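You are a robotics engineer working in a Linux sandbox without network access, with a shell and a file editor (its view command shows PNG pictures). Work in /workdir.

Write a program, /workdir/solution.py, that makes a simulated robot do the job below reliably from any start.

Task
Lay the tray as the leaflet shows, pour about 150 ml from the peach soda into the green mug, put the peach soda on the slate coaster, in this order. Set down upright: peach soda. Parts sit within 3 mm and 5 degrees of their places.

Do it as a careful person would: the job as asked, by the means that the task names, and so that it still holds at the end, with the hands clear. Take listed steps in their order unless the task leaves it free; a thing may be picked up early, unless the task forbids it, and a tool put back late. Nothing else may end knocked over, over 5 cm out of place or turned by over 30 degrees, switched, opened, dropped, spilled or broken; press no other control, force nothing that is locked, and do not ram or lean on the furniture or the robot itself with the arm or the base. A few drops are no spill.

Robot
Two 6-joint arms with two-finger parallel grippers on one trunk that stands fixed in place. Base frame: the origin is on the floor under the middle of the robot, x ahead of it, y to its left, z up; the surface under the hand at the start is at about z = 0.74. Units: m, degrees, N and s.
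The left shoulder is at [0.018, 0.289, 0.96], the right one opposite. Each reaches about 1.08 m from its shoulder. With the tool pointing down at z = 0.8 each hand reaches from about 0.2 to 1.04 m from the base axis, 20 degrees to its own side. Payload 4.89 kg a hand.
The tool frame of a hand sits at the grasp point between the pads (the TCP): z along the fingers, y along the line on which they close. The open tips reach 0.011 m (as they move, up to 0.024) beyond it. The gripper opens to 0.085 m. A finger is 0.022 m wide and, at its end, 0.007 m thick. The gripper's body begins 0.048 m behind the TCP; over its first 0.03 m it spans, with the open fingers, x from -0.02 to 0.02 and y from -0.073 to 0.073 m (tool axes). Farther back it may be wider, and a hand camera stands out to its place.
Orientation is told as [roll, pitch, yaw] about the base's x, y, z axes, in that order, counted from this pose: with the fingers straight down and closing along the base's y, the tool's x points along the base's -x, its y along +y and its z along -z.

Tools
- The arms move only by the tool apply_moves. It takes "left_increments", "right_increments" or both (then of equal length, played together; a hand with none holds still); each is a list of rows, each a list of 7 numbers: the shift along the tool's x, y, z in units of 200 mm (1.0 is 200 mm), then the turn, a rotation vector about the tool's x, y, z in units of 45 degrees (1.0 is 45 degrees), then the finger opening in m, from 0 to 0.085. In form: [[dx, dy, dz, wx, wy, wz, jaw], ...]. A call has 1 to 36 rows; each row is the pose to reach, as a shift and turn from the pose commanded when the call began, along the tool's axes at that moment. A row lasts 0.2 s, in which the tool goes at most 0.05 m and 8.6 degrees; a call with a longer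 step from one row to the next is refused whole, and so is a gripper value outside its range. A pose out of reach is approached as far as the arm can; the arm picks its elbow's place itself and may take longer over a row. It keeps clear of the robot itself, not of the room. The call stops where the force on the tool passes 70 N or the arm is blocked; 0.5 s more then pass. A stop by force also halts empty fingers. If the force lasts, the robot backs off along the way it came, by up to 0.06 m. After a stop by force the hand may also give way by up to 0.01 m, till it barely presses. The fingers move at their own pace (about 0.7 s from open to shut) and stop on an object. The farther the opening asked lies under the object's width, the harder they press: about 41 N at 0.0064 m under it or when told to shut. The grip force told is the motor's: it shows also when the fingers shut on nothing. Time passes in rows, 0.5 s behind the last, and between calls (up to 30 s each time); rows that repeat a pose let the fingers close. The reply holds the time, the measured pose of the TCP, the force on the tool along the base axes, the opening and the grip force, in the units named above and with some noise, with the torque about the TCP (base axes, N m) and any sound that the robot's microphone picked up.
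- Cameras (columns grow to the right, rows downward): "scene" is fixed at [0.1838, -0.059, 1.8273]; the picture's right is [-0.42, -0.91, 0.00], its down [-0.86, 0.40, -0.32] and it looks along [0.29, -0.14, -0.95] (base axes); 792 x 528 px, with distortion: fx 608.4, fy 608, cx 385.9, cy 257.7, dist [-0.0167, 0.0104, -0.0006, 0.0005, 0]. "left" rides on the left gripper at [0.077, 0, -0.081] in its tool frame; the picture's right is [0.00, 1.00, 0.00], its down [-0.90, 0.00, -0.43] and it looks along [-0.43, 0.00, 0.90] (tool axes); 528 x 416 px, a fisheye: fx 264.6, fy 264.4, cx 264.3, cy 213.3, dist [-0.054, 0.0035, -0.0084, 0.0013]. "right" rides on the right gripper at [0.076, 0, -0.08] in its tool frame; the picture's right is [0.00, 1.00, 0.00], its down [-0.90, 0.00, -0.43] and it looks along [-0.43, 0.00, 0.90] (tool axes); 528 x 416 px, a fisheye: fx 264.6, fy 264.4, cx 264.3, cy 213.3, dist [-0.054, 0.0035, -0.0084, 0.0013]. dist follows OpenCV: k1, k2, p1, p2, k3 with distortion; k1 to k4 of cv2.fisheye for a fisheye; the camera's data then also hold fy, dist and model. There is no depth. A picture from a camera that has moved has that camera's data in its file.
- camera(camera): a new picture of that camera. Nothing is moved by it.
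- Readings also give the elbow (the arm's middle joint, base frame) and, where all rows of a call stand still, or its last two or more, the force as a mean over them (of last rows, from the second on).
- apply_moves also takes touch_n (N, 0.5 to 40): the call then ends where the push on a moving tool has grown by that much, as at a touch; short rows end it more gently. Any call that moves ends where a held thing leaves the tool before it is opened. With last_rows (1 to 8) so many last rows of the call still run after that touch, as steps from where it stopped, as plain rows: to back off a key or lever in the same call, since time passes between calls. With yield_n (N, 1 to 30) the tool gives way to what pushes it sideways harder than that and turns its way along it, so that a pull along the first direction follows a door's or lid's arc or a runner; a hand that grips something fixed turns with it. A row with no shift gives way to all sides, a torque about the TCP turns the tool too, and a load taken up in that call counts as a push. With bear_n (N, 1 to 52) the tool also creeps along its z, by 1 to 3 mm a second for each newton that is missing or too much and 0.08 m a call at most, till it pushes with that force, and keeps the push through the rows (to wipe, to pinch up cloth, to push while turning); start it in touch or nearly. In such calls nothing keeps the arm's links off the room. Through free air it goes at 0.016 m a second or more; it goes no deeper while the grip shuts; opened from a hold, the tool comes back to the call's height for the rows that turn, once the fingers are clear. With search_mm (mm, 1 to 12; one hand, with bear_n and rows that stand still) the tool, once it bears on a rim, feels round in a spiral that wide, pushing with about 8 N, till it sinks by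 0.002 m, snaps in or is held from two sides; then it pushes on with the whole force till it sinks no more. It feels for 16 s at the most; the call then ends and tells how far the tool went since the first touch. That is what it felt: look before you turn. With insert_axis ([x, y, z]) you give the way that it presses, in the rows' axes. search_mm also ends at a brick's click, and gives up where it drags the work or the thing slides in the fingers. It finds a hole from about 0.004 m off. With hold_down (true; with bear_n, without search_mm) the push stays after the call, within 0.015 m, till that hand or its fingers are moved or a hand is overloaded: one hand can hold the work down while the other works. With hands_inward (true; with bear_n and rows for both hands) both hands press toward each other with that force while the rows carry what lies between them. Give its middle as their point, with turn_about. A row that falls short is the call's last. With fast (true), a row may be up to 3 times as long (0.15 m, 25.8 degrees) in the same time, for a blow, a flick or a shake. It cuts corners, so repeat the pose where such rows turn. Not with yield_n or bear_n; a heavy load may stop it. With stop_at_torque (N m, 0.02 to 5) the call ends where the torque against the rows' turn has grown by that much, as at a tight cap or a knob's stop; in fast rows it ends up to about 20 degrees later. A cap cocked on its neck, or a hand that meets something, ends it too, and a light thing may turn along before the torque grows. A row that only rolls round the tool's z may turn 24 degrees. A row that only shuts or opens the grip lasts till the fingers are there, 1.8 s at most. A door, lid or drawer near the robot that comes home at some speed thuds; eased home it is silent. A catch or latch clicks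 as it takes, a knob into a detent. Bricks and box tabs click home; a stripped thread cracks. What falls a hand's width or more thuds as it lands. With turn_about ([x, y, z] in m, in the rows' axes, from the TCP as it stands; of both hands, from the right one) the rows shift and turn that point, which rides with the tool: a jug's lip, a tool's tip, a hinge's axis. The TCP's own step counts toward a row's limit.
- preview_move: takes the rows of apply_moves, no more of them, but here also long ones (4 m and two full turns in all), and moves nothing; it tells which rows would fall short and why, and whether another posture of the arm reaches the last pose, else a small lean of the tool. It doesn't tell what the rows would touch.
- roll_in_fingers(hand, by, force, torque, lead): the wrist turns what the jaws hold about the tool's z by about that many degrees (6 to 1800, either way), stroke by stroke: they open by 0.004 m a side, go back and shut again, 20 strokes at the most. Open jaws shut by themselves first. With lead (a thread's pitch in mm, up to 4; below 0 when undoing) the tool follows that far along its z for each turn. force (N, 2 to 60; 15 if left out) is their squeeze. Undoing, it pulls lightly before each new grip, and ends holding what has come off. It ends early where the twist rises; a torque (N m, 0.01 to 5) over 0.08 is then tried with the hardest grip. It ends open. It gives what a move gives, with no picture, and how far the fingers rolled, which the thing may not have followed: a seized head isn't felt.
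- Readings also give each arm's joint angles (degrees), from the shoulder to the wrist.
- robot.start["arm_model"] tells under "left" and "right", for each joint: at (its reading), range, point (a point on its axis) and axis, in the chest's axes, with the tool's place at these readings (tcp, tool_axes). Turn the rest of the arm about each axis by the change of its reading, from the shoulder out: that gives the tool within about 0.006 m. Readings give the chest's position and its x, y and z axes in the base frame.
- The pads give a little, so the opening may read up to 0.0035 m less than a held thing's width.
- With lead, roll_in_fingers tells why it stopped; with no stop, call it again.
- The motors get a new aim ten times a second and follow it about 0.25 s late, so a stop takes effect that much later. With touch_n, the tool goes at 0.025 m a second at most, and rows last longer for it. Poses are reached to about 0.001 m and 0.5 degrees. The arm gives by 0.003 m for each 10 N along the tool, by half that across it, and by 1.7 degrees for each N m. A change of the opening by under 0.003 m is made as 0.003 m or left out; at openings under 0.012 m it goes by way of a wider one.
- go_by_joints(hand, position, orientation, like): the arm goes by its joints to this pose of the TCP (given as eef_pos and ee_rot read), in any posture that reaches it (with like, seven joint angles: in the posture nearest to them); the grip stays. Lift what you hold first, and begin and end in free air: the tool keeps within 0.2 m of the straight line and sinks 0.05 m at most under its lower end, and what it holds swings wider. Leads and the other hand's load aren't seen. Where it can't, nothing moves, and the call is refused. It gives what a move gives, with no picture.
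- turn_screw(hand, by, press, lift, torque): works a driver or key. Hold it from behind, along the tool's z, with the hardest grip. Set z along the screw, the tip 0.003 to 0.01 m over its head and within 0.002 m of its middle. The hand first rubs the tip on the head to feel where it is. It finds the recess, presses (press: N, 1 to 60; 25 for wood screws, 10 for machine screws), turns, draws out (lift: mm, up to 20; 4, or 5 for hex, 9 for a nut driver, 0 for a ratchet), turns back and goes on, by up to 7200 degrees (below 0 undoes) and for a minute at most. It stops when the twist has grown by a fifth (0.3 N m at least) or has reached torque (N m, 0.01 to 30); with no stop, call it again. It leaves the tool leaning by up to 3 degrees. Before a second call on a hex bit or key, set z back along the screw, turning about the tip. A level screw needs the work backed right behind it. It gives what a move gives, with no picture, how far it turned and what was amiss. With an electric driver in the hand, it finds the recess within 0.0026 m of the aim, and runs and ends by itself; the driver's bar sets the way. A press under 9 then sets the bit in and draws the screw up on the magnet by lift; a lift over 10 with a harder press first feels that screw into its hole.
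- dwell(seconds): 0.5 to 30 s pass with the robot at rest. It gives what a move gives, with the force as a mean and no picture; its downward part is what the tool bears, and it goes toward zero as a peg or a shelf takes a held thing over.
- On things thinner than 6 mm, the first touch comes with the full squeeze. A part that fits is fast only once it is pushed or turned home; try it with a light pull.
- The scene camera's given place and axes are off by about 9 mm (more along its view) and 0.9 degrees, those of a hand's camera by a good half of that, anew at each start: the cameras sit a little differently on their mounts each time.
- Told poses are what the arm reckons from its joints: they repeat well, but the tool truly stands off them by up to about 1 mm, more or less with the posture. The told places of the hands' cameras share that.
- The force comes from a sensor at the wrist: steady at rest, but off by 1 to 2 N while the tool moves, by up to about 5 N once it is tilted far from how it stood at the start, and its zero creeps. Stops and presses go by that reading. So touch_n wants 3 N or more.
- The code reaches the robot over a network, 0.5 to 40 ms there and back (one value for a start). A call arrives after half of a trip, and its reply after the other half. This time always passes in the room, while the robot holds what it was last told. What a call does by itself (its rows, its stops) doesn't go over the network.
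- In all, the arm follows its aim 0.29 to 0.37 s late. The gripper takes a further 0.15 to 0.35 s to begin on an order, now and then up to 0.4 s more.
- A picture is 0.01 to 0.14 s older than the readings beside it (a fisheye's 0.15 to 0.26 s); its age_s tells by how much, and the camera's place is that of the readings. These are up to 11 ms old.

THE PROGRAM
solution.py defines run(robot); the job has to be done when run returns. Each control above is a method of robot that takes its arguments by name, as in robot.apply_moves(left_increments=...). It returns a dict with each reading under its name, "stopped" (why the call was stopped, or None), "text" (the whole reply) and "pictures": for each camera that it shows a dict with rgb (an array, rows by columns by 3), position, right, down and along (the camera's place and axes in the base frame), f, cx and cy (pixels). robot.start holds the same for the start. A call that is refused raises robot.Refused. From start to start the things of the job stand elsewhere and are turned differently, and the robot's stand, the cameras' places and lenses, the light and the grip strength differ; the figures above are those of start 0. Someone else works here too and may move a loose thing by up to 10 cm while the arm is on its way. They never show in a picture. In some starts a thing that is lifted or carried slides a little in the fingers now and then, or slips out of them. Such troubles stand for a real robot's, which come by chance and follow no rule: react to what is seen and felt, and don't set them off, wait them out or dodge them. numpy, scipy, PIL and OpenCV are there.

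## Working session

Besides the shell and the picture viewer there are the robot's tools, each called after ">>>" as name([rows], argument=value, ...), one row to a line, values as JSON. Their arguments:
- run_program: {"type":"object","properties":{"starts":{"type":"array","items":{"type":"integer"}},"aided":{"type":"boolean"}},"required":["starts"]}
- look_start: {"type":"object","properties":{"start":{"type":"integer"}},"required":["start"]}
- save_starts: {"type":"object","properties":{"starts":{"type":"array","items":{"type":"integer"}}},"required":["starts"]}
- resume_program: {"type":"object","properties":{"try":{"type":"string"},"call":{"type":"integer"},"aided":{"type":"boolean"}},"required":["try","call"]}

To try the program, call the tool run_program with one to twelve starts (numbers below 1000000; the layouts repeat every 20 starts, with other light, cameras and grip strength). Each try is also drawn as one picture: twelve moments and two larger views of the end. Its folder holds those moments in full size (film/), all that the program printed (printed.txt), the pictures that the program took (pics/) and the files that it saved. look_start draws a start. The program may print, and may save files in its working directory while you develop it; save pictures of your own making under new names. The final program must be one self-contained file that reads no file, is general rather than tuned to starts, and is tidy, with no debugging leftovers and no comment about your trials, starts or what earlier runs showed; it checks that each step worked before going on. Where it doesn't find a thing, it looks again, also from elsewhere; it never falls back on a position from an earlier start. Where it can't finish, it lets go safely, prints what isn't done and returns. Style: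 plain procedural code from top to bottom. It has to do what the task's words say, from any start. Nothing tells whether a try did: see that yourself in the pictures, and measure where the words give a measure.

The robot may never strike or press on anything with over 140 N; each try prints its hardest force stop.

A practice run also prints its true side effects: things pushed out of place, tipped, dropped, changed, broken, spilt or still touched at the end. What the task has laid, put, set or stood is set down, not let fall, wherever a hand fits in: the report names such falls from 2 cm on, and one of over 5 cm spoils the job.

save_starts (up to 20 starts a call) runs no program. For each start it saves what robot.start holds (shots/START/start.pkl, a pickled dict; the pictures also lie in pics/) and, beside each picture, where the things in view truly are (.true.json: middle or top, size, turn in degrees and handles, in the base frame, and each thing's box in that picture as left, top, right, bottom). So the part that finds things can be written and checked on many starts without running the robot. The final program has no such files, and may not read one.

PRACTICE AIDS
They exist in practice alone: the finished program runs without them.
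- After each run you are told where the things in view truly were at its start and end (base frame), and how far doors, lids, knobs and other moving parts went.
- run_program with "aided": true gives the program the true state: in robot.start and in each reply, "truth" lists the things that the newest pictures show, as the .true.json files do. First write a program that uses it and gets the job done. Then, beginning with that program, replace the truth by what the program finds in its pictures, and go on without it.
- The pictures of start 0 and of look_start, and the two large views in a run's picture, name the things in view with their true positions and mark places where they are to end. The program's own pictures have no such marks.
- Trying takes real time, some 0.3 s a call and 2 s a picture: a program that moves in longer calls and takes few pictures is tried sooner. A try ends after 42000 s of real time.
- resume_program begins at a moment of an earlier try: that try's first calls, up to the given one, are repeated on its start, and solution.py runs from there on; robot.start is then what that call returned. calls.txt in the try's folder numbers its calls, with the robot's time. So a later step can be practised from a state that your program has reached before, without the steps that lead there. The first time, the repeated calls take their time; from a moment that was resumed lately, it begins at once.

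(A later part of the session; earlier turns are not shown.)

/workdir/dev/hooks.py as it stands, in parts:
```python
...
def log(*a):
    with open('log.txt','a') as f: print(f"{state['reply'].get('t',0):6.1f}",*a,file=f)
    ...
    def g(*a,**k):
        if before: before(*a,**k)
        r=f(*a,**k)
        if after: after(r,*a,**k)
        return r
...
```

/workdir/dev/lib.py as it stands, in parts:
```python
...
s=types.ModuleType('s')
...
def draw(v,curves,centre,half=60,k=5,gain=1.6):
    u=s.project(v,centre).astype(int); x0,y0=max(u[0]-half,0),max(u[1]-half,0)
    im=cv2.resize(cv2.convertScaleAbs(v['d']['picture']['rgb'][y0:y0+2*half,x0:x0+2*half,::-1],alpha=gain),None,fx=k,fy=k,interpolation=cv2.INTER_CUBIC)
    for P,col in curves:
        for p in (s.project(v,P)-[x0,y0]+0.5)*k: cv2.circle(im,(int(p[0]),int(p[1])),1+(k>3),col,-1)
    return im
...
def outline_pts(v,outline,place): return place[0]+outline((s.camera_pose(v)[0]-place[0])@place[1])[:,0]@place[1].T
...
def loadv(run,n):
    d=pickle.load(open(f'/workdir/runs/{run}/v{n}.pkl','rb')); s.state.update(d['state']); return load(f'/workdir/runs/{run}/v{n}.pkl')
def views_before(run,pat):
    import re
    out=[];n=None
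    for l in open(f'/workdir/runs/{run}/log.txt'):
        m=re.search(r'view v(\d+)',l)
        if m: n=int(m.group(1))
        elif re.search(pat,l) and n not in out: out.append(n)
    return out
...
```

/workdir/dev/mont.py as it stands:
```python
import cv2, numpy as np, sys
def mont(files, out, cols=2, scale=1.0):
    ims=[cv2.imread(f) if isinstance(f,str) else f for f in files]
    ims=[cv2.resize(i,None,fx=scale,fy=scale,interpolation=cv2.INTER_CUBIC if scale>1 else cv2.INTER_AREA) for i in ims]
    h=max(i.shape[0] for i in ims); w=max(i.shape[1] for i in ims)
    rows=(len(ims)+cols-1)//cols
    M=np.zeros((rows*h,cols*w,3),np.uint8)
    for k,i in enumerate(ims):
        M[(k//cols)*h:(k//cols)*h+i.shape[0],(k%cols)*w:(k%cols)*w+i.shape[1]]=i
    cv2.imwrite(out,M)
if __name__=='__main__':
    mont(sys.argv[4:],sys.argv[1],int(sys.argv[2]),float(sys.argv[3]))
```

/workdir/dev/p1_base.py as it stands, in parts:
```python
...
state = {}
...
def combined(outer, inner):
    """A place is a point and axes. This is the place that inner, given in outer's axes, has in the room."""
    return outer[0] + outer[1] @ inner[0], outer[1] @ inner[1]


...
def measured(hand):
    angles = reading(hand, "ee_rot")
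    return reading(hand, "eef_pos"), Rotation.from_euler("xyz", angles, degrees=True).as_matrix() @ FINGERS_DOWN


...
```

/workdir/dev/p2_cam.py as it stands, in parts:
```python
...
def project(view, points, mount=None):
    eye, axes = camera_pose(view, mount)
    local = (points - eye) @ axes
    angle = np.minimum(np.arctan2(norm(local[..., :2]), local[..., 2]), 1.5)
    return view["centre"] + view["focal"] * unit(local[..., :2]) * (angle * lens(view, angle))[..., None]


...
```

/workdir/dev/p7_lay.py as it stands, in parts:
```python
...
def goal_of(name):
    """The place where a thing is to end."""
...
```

>>> run_program(starts=[60,61,62,63,64,65,66,67], aided=true)

```text
start 60: the program ran to its end; ended at 331 s after 182 calls; force stops 0; side effects: none; picture: runs/014_start60/film.png
truly, at the start (base frame, m): cork saucer middle [0.383, -0.147, 0.748], turned 12.0 degrees; cork saucer middle [0.43, -0.349, 0.748], turned -68.0 degrees; green mug middle [0.414, 0.201, 0.784], turned 110.0 degrees; lime slice middle [0.415, 0.323, 0.78], turned 10.0 degrees; olive pot middle [0.54, -0.302, 0.765], turned 19.0 degrees; olive pot lid middle [0.404, -0.49, 0.756], turned 7.0 degrees; steel straw middle [0.547, 0.196, 0.826], turned -102.0 degrees; stirrer middle [0.567, 0.294, 0.816], turned -102.0 degrees; olive pick middle [0.557, 0.245, 0.792], turned -102.0 degrees; peach soda middle [0.587, -0.585, 0.847], turned -112.0 degrees; slate coaster top [0.573, -0.442, 0.748], turned 87.0 degrees; drinks tray middle [0.54, -0.05, 0.76], turned -90.0 degrees; straw block middle [0.557, 0.245, 0.758], turned -102.0 degrees; slate coaster middle [0.573, -0.442, 0.744], turned 87.0 degrees; bottle cap middle [0.478, -0.564, 0.748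], turned 154.0 degrees; garnish dish middle [0.45, 0.329, 0.76], turned -80.0 degrees
truly, at the end (base frame, m): cork saucer middle [0.523, 0.022, 0.757], turned 28.0 degrees; cork saucer middle [0.522, -0.123, 0.757], turned -23.0 degrees; green mug middle [0.523, 0.039, 0.797], turned 91.0 degrees; lime slice middle [0.525, 0.155, 0.743], turned -3.0 degrees; olive pot middle [0.511, -0.319, 0.765], turned 16.0 degrees; olive pot lid middle [0.404, -0.49, 0.756], turned 7.0 degrees; steel straw middle [0.564, 0.063, 0.769], turned -4.0 degrees; stirrer middle [0.669, -0.013, 0.76], turned 92.0 degrees; olive pick middle [0.557, 0.244, 0.793], turned -113.0 degrees; peach soda middle [0.574, -0.444, 0.855], turned -178.0 degrees; slate coaster top [0.573, -0.442, 0.748], turned 87.0 degrees; slate coaster middle [0.573, -0.442, 0.744], turned 87.0 degrees; straw block middle [0.557, 0.245, 0.758], turned -102.0 degrees; bottle cap middle [0.478, -0.564, 0.748], turned 154.0 degrees; drinks tray middle [0.54, -0.05, 0.76], turned -90.0 degrees; garnish dish middle [0.45, 0.329, 0.76], turned -80.0 degrees
drops ['lime', 'pot', 'straw', 'stirrer', 'pick']
bottle ask 49.6 56.4 31.0
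About 150 ml are in the mug.

start 61: the program ran to its end; ended at 283 s after 157 calls; force stops 0; side effects: none; picture: runs/014_start61/film.png
truly, at the start (base frame, m): cork saucer middle [0.432, 0.07, 0.748], turned -115.0 degrees; cork saucer middle [0.701, -0.287, 0.748], turned -147.0 degrees; green mug middle [0.544, 0.219, 0.784], turned 95.0 degrees; lime slice middle [0.612, 0.369, 0.78], turned -2.0 degrees; olive pot middle [0.464, -0.138, 0.765], turned 138.0 degrees; olive pot lid middle [0.565, -0.297, 0.756], turned -97.0 degrees; steel straw middle [0.667, 0.171, 0.826], turned -110.0 degrees; stirrer middle [0.7, 0.265, 0.816], turned -110.0 degrees; olive pick middle [0.683, 0.218, 0.792], turned -110.0 degrees; peach soda middle [0.536, -0.417, 0.847], turned -114.0 degrees; slate coaster top [0.71, -0.457, 0.748], turned -108.0 degrees; straw block middle [0.683, 0.218, 0.758], turned -110.0 degrees; garnish dish middle [0.647, 0.368, 0.76], turned -92.0 degrees
truly, at the end (base frame, m): cork saucer middle [0.623, 0.022, 0.757], turned -113.0 degrees; cork saucer middle [0.633, -0.254, 0.748], turned -157.0 degrees; green mug middle [0.623, 0.039, 0.797], turned 91.0 degrees; lime slice middle [0.609, 0.1, 0.789], turned 1.0 degrees; olive pot middle [0.464, -0.138, 0.765], turned 138.0 degrees; olive pot lid middle [0.565, -0.297, 0.756], turned -97.0 degrees; steel straw middle [0.681, 0.082, 0.767], turned 20.0 degrees; stirrer middle [0.657, -0.131, 0.762], turned 149.0 degrees; olive pick middle [0.724, 0.136, 0.746], turned -150.0 degrees; peach soda middle [0.712, -0.458, 0.855], turned -88.0 degrees; slate coaster top [0.71, -0.457, 0.748], turned -108.0 degrees; slate coaster middle [0.71, -0.457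, 0.744], turned -108.0 degrees; straw block middle [0.684, 0.218, 0.758], turned -110.0 degrees; drinks tray middle [0.64, -0.05, 0.76], turned -90.0 degrees; bottle cap middle [0.485, -0.534, 0.748], turned -159.0 degrees; garnish dish middle [0.647, 0.368, 0.76], turned -92.0 degrees
drops ['lime', 'right saucer', 'straw', 'stirrer', 'pick']
bottle ask 52.5 57.8 22.5
About 150 ml are in the mug.

start 62: the program ran to its end; ended at 294 s after 166 calls; force stops 0; side effects: none; picture: runs/014_start62/film.png
truly, at the start (base frame, m): cork saucer middle [0.46, 0.135, 0.748], turned -133.0 degrees; cork saucer middle [0.611, -0.23, 0.748], turned -87.0 degrees; green mug middle [0.658, 0.373, 0.784], turned 87.0 degrees; lime slice middle [0.478, 0.399, 0.78], turned 19.0 degrees; olive pot middle [0.481, -0.151, 0.765], turned 143.0 degrees; olive pot lid middle [0.822, -0.21, 0.756], turned 114.0 degrees; steel straw middle [0.776, 0.261, 0.826], turned -89.0 degrees; stirrer middle [0.774, 0.361, 0.816], turned -89.0 degrees; olive pick middle [0.775, 0.311, 0.792], turned -89.0 degrees; peach soda middle [0.643, -0.406, 0.847], turned -75.0 degrees; slate coaster top [0.759, -0.333, 0.748], turned -89.0 degrees; garnish dish middle [0.511, 0.411, 0.76], turned -71.0 degrees
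truly, at the end (base frame, m): cork saucer middle [0.624, 0.122, 0.757], turned -148.0 degrees; cork saucer middle [0.616, -0.157, 0.748], turned -79.0 degrees; green mug middle [0.624, 0.138, 0.797], turned 89.0 degrees; lime slice middle [0.508, 0.343, 0.743], turned -67.0 degrees; olive pot middle [0.481, -0.151, 0.765], turned 143.0 degrees; olive pot lid middle [0.822, -0.21, 0.756], turned 114.0 degrees; steel straw middle [0.774, 0.237, 0.826], turned -76.0 degrees; stirrer middle [0.722, 0.105, 0.769], turned 105.0 degrees; olive pick middle [0.82, 0.152, 0.746], turned -170.0 degrees; peach soda middle [0.76, -0.333, 0.855], turned -66.0 degrees; slate coaster top [0.759, -0.333, 0.748], turned -89.0 degrees; slate coaster middle [0.759, -0.333, 0.744], turned -89.0 degrees; straw block middle [0.779, 0.285, 0.758], turned -92.0 degrees; drinks tray middle [0.64, 0.05, 0.76], turned -90.0 degrees; garnish dish middle [0.511, 0.411, 0.76], turned -71.0 degrees; leaflet middle [0.928, 0.068, 0.873], turned -86.0 degrees
drops ['lime', 'right saucer', 'straw', 'stirrer', 'pick']
bottle ask 48.6 56.800000000000004 32.1
About 150 ml are in the mug.

start 63: the program crashed; ended at 229 s after 125 calls; force stops 0; side effects: sv bottle is still touched; picture: runs/014_start63/film.png
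truly, at the start (base frame, m): cork saucer middle [0.661, 0.379, 0.748], turned 157.0 degrees; cork saucer middle [0.558, -0.194, 0.748], turned 91.0 degrees; green mug middle [0.849, 0.557, 0.784], turned 51.0 degrees; lime slice middle [0.495, 0.41, 0.78], turned -14.0 degrees; olive pot middle [0.657, -0.127, 0.765], turned 159.0 degrees; olive pot lid middle [0.823, -0.182, 0.756], turned -144.0 degrees; steel straw middle [0.793, 0.339, 0.826], turned -105.0 degrees; stirrer middle [0.819, 0.435, 0.816], turned -105.0 degrees; olive pick middle [0.806, 0.387, 0.792], turned -105.0 degrees; peach soda middle [0.561, -0.349, 0.847], turned -162.0 degrees; slate coaster top [0.679, -0.312, 0.748], turned 6.0 degrees
truly, at the end (base frame, m): cork saucer middle [0.674, 0.171, 0.757], turned 112.0 degrees; cork saucer middle [0.569, -0.053, 0.761], turned 80.0 degrees; green mug middle [0.851, 0.547, 0.784], turned 47.0 degrees; lime slice middle [0.495, 0.41, 0.78], turned -14.0 degrees; olive pot middle [0.657, -0.127, 0.765], turned 159.0 degrees; olive pot lid middle [0.823, -0.182, 0.756], turned -144.0 degrees; steel straw middle [0.709, 0.296, 0.761], turned -12.0 degrees; stirrer middle [0.692, 0.115, 0.759], turned -28.0 degrees; olive pick middle [0.801, -0.039, 0.76], turned 122.0 degrees; peach soda middle [0.562, -0.35, 0.866], turned -162.0 degrees; slate coaster top [0.679, -0.312, 0.748], turned 6.0 degrees; bottle cap middle [0.539, -0.435, 0.748], turned -172.0 degrees; slate coaster middle [0.679, -0.312, 0.744], turned 6.0 degrees
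drops ['mug', 'right saucer', 'straw', 'stirrer', 'pick']
bottle ask 49.1 55.300000000000004 33.2
Traceback (most recent call last):
  File "solution.py", line 1458, in run
    DEV['drop']=DROPS(); print('drops',DEV['drop']); _run2(Dropper(robot))
                                                     ~~~~~^^^^^^^^^^^^^^^^
  File "solution.py", line 1435, in run
    _run(robot); log('END')
    ~~~~^^^^^^^
  File "solution.py", line 1365, in run
    print(f"About {serve(hand):.0f} ml are in the mug.")
                   ~~~~~^^^^^^
  File "solution.py", line 1335, in serve
    yaw, watcher = pouring_yaw(hand), OTHER[hand]
                   ~~~~~~~~~~~^^^^^^
  File "solution.py", line 1301, in pouring_yaw
    return min(-SIDE[hand] * np.arange(20, 61, 5), key=cost)
  File "solution.py", line 1299, in cost
    poses = pouring_poses(hand, yaw, LIP_TILTS)
  File "solution.py", line 1283, in pouring_poses
    aim = state["things"]["mug"][0] + MUG_HEIGHT * UP - 0.004 * SIDE[hand] * heading(yaw + 90)
          ~~~~~~~~~~~~~~~^^^^^^^
KeyError: 'mug'

start 64: the program ran to its end; ended at 372 s after 194 calls; force stops 0; side effects: none; picture: runs/014_start64/film.png
truly, at the start (base frame, m): cork saucer middle [0.651, 0.281, 0.748], turned 110.0 degrees; cork saucer middle [0.528, -0.314, 0.748], turned 31.0 degrees; green mug middle [0.935, 0.35, 0.784], turned -82.0 degrees; lime slice middle [0.554, 0.397, 0.78], turned 19.0 degrees; olive pot middle [0.543, -0.126, 0.765], turned 15.0 degrees; olive pot lid middle [0.684, -0.283, 0.756], turned -4.0 degrees; steel straw middle [0.826, 0.214, 0.826], turned -70.0 degrees; stirrer middle [0.792, 0.308, 0.816], turned -70.0 degrees; olive pick middle [0.809, 0.261, 0.792], turned -70.0 degrees; peach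 soda middle [0.738, -0.404, 0.847], turned 81.0 degrees; slate coaster top [0.83, -0.287, 0.748], turned -93.0 degrees; garnish dish middle [0.588, 0.408, 0.76], turned -71.0 degrees; straw block middle [0.809, 0.261, 0.758], turned -70.0 degrees
truly, at the end (base frame, m): cork saucer middle [0.672, 0.071, 0.757], turned 98.0 degrees; cork saucer middle [0.673, -0.072, 0.757], turned 62.0 degrees; green mug middle [0.672, 0.088, 0.797], turned 89.0 degrees; lime slice middle [0.662, 0.167, 0.764], turned 5.0 degrees; olive pot middle [0.673, -0.072, 0.778], turned 45.0 degrees; olive pot lid middle [0.658, -0.195, 0.756], turned -87.0 degrees; steel straw middle [0.819, 0.171, 0.744], turned -135.0 degrees; stirrer middle [0.724, -0.016, 0.761], turned 14.0 degrees; olive pick middle [0.744, -0.098, 0.766], turned 1.0 degrees; peach soda middle [0.829, -0.286, 0.855], turned 84.0 degrees; slate coaster top [0.83, -0.287, 0.748], turned -93.0 degrees; slate coaster middle [0.83, -0.287, 0.744], turned -93.0 degrees; straw block middle [0.809, 0.261, 0.758], turned -70.0 degrees; drinks tray middle [0.69, 0.0, 0.76], turned -90.0 degrees; bottle cap middle [0.631, -0.454, 0.748], turned 171.0 degrees; garnish dish middle [0.588, 0.408, 0.76], turned -71.0 degrees
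drops ['lime', 'lid', 'straw', 'stirrer', 'pick']
bottle ask 52.5 58.4 22.8
About 150 ml are in the mug.

start 65: the program ran to its end; ended at 372 s after 202 calls; force stops 0; side effects: none; picture: runs/014_start65/film.png
truly, at the start (base frame, m): cork saucer middle [0.457, 0.241, 0.748], turned -81.0 degrees; cork saucer middle [0.467, -0.018, 0.748], turned 11.0 degrees; green mug middle [0.578, 0.371, 0.784], turned -101.0 degrees; lime slice middle [0.427, 0.485, 0.78], turned -2.0 degrees; olive pot middle [0.755, -0.272, 0.765], turned 15.0 degrees; olive pot lid middle [0.776, -0.112, 0.756], turned 0.0 degrees; steel straw middle [0.698, 0.351, 0.826], turned -101.0 degrees; stirrer middle [0.718, 0.449, 0.816], turned -101.0 degrees; olive pick middle [0.708, 0.4, 0.792], turned -101.0 degrees; peach soda middle [0.5, -0.282, 0.847], turned -150.0 degrees; slate coaster top [0.628, -0.239, 0.748], turned 7.0 degrees; straw block middle [0.708, 0.4, 0.758], turned -101.0 degrees; garnish dish middle [0.463, 0.483, 0.76], turned -92.0 degrees; slate coaster middle [0.628, -0.239, 0.744], turned 7.0 degrees
truly, at the end (base frame, m): cork saucer middle [0.623, 0.171, 0.757], turned -96.0 degrees; cork saucer middle [0.623, 0.027, 0.757], turned 12.0 degrees; green mug middle [0.622, 0.189, 0.797], turned 90.0 degrees; lime slice middle [0.471, 0.49, 0.747], turned -84.0 degrees; olive pot middle [0.623, 0.027, 0.778], turned 51.0 degrees; olive pot lid middle [0.75, -0.087, 0.756], turned 3.0 degrees; steel straw middle [0.695, 0.281, 0.826], turned -107.0 degrees; stirrer middle [0.696, 0.189, 0.766], turned -23.0 degrees; olive pick middle [0.862, 0.088, 0.746], turned -127.0 degrees; peach soda middle [0.626, -0.24, 0.855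], turned 135.0 degrees; slate coaster top [0.628, -0.239, 0.748], turned 7.0 degrees; straw block middle [0.692, 0.334, 0.758], turned -91.0 degrees; slate coaster middle [0.628, -0.239, 0.744], turned 7.0 degrees; drinks tray middle [0.64, 0.1, 0.76], turned -90.0 degrees; garnish dish middle [0.463, 0.483, 0.76], turned -92.0 degrees; leaflet middle [0.988, 0.042, 0.873], turned -96.0 degrees
drops ['lime', 'lid', 'straw', 'stirrer', 'pick']
bottle ask 51.0 57.3 24.0
About 150 ml are in the mug.

start 66: the program ran to its end; ended at 349 s after 201 calls; force stops 0; side effects: sv lime on the floor; sv bottle is still touched; picture: runs/014_start66/film.png
truly, at the start (base frame, m): cork saucer middle [0.533, 0.384, 0.748], turned -84.0 degrees; cork saucer middle [0.506, -0.097, 0.748], turned -86.0 degrees; green mug middle [0.644, 0.397, 0.784], turned 79.0 degrees; lime slice middle [0.523, 0.56, 0.78], turned 10.0 degrees; olive pot middle [0.538, 0.101, 0.765], turned -59.0 degrees; olive pot lid middle [0.845, -0.1, 0.756], turned 136.0 degrees; steel straw middle [0.776, 0.425, 0.826], turned -71.0 degrees; stirrer middle [0.744, 0.52, 0.816], turned -71.0 degrees; olive pick middle [0.76, 0.472, 0.792], turned -71.0 degrees; peach soda middle [0.539, -0.298, 0.847], turned 42.0 degrees; slate coaster top [0.701, -0.203, 0.748], turned 20.0 degrees; garnish dish middle [0.558, 0.567, 0.76], turned -80.0 degrees
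truly, at the end (base frame, m): cork saucer middle [0.673, 0.222, 0.757], turned -99.0 degrees; cork saucer middle [0.672, 0.078, 0.757], turned -71.0 degrees; green mug middle [0.672, 0.239, 0.797], turned 90.0 degrees; lime slice middle [0.312, 0.49, 0.024], turned -2.0 degrees; olive pot middle [0.544, 0.122, 0.765], turned -61.0 degrees; olive pot lid middle [0.845, -0.1, 0.756], turned 136.0 degrees; steel straw middle [0.666, 0.357, 0.759], turned -39.0 degrees; stirrer middle [0.729, 0.182, 0.762], turned -175.0 degrees; olive pick middle [0.766, 0.213, 0.761], turned 176.0 degrees; peach soda middle [0.723, -0.196, 0.882], turned -5.0 degrees; slate coaster top [0.701, -0.203, 0.748], turned 20.0 degrees; slate coaster middle [0.701, -0.203, 0.744], turned 20.0 degrees; straw block middle [0.76, 0.472, 0.758], turned -71.0 degrees; bottle cap middle [0.554, -0.367, 0.748], turned -150.0 degrees; drinks tray middle [0.69, 0.15, 0.76], turned -90.0 degrees; leaflet middle [0.996, 0.188, 0.873], turned -83.0 degrees
drops ['lime', 'pot', 'straw', 'stirrer', 'pick']
bottle ask 50.7 57.9 26.8
About 150 ml are in the mug.
Stopped: the bottle does not go into its place.

start 67: the program ran to its end; ended at 378 s after 223 calls; force stops 0; side effects: none; picture: runs/014_start67/film.png
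truly, at the start (base frame, m): cork saucer middle [0.379, 0.067, 0.748], turned -130.0 degrees; cork saucer middle [0.376, -0.352, 0.748], turned 126.0 degrees; green mug middle [0.537, 0.301, 0.784], turned -119.0 degrees; lime slice middle [0.335, 0.265, 0.78], turned 2.0 degrees; olive pot middle [0.369, -0.125, 0.765], turned -107.0 degrees; olive pot lid middle [0.491, -0.319, 0.756], turned 74.0 degrees; steel straw middle [0.64, 0.19, 0.826], turned -90.0 degrees; stirrer middle [0.64, 0.29, 0.816], turned -90.0 degrees; olive pick middle [0.64, 0.24, 0.792], turned -90.0 degrees; peach soda middle [0.446, -0.522, 0.847], turned -134.0 degrees; slate coaster top [0.68, -0.432, 0.748], turned -95.0 degrees; straw block middle [0.64, 0.24, 0.758], turned -90.0 degrees
truly, at the end (base frame, m): cork saucer middle [0.524, 0.023, 0.757], turned -145.0 degrees; cork saucer middle [0.524, -0.122, 0.757], turned 143.0 degrees; green mug middle [0.523, 0.04, 0.797], turned 91.0 degrees; lime slice middle [0.335, 0.264, 0.78], turned 3.0 degrees; olive pot middle [0.523, -0.122, 0.778], turned -109.0 degrees; olive pot lid middle [0.489, -0.32, 0.756], turned 76.0 degrees; steel straw middle [0.568, 0.023, 0.759], turned -14.0 degrees; stirrer middle [0.55, -0.019, 0.766], turned 96.0 degrees; olive pick middle [0.7, 0.095, 0.746], turned 6.0 degrees; peach soda middle [0.681, -0.431, 0.855], turned 151.0 degrees; slate coaster top [0.68, -0.432, 0.748], turned -95.0 degrees; slate coaster middle [0.68, -0.432, 0.744], turned -95.0 degrees; straw block middle [0.64, 0.24, 0.758], turned -90.0 degrees; drinks tray middle [0.54, -0.05, 0.76], turned -90.0 degrees; garnish dish middle [0.37, 0.266, 0.76], turned -88.0 degrees; leaflet middle [0.833, 0.012, 0.873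], turned -76.0 degrees
drops ['lime', 'lid', 'straw', 'stirrer', 'pick']
bottle ask 47.7 58.0 25.9
About 150 ml are in the mug.
```

```bash
cd /workdir/runs; tail -32 014_start66/log.txt | grep -v route | cut -c1-150; for d in 014_*; do echo "== $d"; grep '!!' $d/log.txt | grep -v 'DROPPING\|SLIP at\|lies\|left the tool\|slat\|SLID [^b]' | cut -c1-150 | head -8; done; cd ../dev; cat > t1.py <<'E'
from lib import *
import re
ims=[]
for d in sorted(glob.glob('../runs/014_*')):
    run=d.split('/')[-1]
    T=[eval(l.split('!!lies')[1]) for l in open(d+'/log.txt') if '!!lies' in l]
    for n,t in zip(views_before(run,'!!lies'),T):
        if t['tilt']<2: continue
        v=loadv(run,n); im=draw(v,[],np.array(t['centre']),half=105,k=1,gain=1.4); im=cv2.copyMakeBorder(im,0,210-im.shape[0],0,210-im.shape[1],0)
        cv2.putText(im,f"{run[-2:]} {t['name'][-7:]} {t['tilt']}",(2,12),0,.45,(0,255,255),1); ims.append(im)
mont(ims,'a.png',9,1.0)
E
python3 t1.py
```

```text
 316.6 view v59 right
 316.6   load bottle q 0.33 d [0. 0. 0.] [ 702.7 -201.3  880.6] tilt 0.2 yaw 14.9 | err [-6.3 -1.3  2.6] ttilt 8
 316.6   there coaster q 0.67 [ 700.9 -203.   744. ] tilt 0.0 yaw 20.4 | err [-0.1  0.   0. ] ttilt 0
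 318.7   move right off [ 0.2 -0.3  0.7] F [-2.8 -0.7 -0.9]  
 319.9   move right off [-0.3 -0.2 15.6] F [-2.1 -0.7 -2.3] TOUCH 
 322.1   move right off [-0.3  0.1 16. ] F [-3.  -0.4 -2. ] TOUCH 
 322.1 !!lower failed [-0.3  0.1  6. ] [14.9 64.7 -0. ]
 325.2 view v60 right
 325.2   load bottle q 0.33 d [0. 0. 0.] [ 700.8 -202.4  880.4] tilt 0.3 yaw 14.9 | err [-6.2 -1.4  3.4] ttilt 9
 325.2   there coaster q 0.70 [ 706.1 -200.6  744. ] tilt 0.0 yaw 20.5 | err [5.1 2.4 0. ] ttilt 0
 327.5   move right off [-0.6  0.4  0.8] F [-2.2 -0.4 -0.7]  
 328.6   move right off [-0.   0.2 15.8] F [-2.5 -0.1  1.6] TOUCH 
 330.8   move right off [ 0.6  0.4 15.9] F [-2.6 -0.2 -1.9] TOUCH 
 330.8 !!lower failed [0.6 0.4 5.9] [14.9 64.7 -0. ]
 333.9 view v61 right
 333.9   load bottle q 0.33 d [0. 0. 0.] [ 706.4 -201.1  880. ] tilt 0.2 yaw 14.5 | err [-5.6 -1.1  3. ] ttilt 8
 333.9   there coaster q 0.55 [ 711.  -198.8  744. ] tilt 0.0 yaw 20.4 | err [10.   4.2  0. ] ttilt 0
 336.1   move right off [0.  0.1 0.6] F [-3.   0.1 -1.2]  
 337.2   move right off [-0.1  0.1 15.5] F [-2.3 -0.3  0.9] TOUCH 
 339.4   move right off [-0.5 -0.4 15.8] F [-2.4 -0.4 -1.8] TOUCH 
 339.4 !!lower failed [-0.5 -0.4  5.8] [14.9 64.7 -0. ]
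 342.6 view v62 right
 342.6   load bottle q 0.33 d [0. 0. 0.] [ 710.3 -198.2  880.5] tilt 0.5 yaw 14.4 | err [-5.7 -1.2  3.5] ttilt 8
 342.6   there coaster q 0.45 [ 716.6 -196.9  744. ] tilt 0.0 yaw 20.4 | err [15.6  6.1  0. ] ttilt 0
 344.9   move right off [0.3 0.4 0.8] F [-2.6 -0.8  1.1]  
 346.1   move right off [-0.2 -0.  15.7] F [-2.7 -0.3  1. ] TOUCH 
 348.2   move right off [-0.1  0.3 15.8] F [-2.2 -0.5 -2.1] TOUCH 
 348.2 !!lower failed [-0.1  0.3  5.8] [14.9 64.7 -0. ]
 349.3 END
== 014_start60
 181.8 !!NOT there straw q 0.50 [546.1 196.2 826. ] tilt 0.2 yaw -11.3 | err [-0.9  0.2 -0. ] ttilt 0
 320.1 !!lower failed [-0.2  0.2  6. ] [-44.9  65.2   0. ]
== 014_start61
== 014_start62
 232.0 !!MOVED straw block [775. 310. 758.] [0.779, 0.285, 0.758] 0
== 014_start63
== 014_start64
== 014_start65
 308.6 !!MOVED straw block [708. 400. 758.] [0.692, 0.334, 0.758] 0
== 014_start66
 180.9   move left off [-108.7  204.2   20.3] F [-0.3  0.4 -0.2]  !!heard: thud
 308.2 !!SLID bottle [-3.7  0.   5.5] ttilt 64
 310.6 !!SLID bottle [2.6 0.2 1.1] ttilt 9
 322.1 !!lower failed [-0.3  0.1  6. ] [14.9 64.7 -0. ]
 330.8 !!lower failed [0.6 0.4 5.9] [14.9 64.7 -0. ]
 339.4 !!lower failed [-0.5 -0.4  5.8] [14.9 64.7 -0. ]
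 348.2 !!lower failed [-0.1  0.3  5.8] [14.9 64.7 -0. ]
== 014_start67
  95.0 !!MOVED green mug [537. 301. 784.] [0.521, 0.355, 0.784] 0
  95.0 !!NOT there mug q 0.05 [537.7 300.  784. ] tilt 0.0 yaw -118.5 | err [ 16.7 -55.    0. ] ttilt 0 tyaw -118.0
 118.7 !!SITS NOT mug 1.0 [0.9 2.9 0. ] tilt 0.0
 336.5 !!SLID bottle [ 2.8 -0.7  0.8] ttilt 1
 353.4 !!SLID bottle [ 2.9  0.3 -1.6] ttilt 2
 359.0 !!lower failed [-0.3  0.2  3.1] [-15.1  63.9   0. ]
 367.4 !!lower failed [ 0.6 -0.3  3.1] [-15.1  63.9   0. ]
```

View /workdir/dev/a.png

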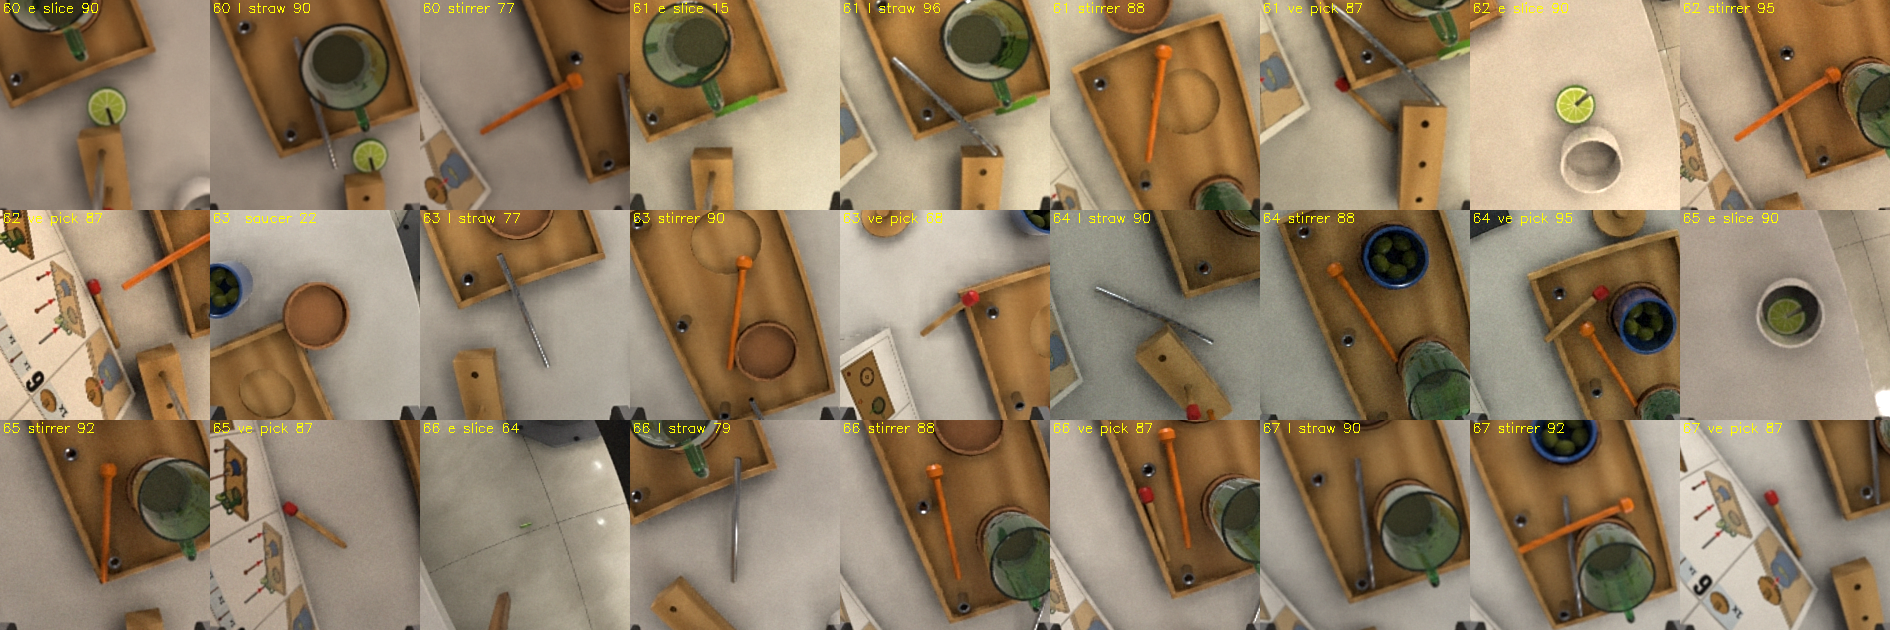

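```bash
cd /workdir/dev; export OMP_NUM_THREADS=1
cat > t1.py <<'E'
from lib import *
ims=[]
for k in (49,53,54,59,50,51):
    run=f'013_start{k}'; n=views_before(run,'SITS.* straw')[0]; v=loadv(run,n); g=s.goal_of('straw')
    ims.append(draw(v,[(g[0]+np.array([[0,0,.026],[0,0,.16]]),(0,0,255))],g[0]+.125*s.UP,half=53,k=3,gain=1.6))
mont(ims,'a.png',6,1.0); a=cv2.imread('a.png'); ims=[]
for run in ('013_start51','014_start66'):
    ns=views_before(run,'load bottle')
    for n in (ns[0]-1,ns[0],ns[1]):
        v=loadv(run,n); s.state['reply']=v['d']['reply']; pl=s.combined(s.measured('right'),s.state['load']['right'][1])
        im=cv2.convertScaleAbs(v['d']['picture']['rgb'][...,::-1],alpha=1.5); im=cv2.resize(im,None,fx=1.2,fy=1.2)
        for p in s.project(v,outline_pts(v,s.bottle_outline,pl))*1.2: cv2.circle(im,(int(p[0]),int(p[1])),1,(0,255,255),-1)
        ims.append(im)
mont(ims,'b.png',3,1.0); b=cv2.imread('b.png'); w=min(a.shape[1],b.shape[1]); cv2.imwrite('a.png',np.r_[a[:,:w],b[:,:w]])
E
python3 t1.py
```

```text
(no output)
```

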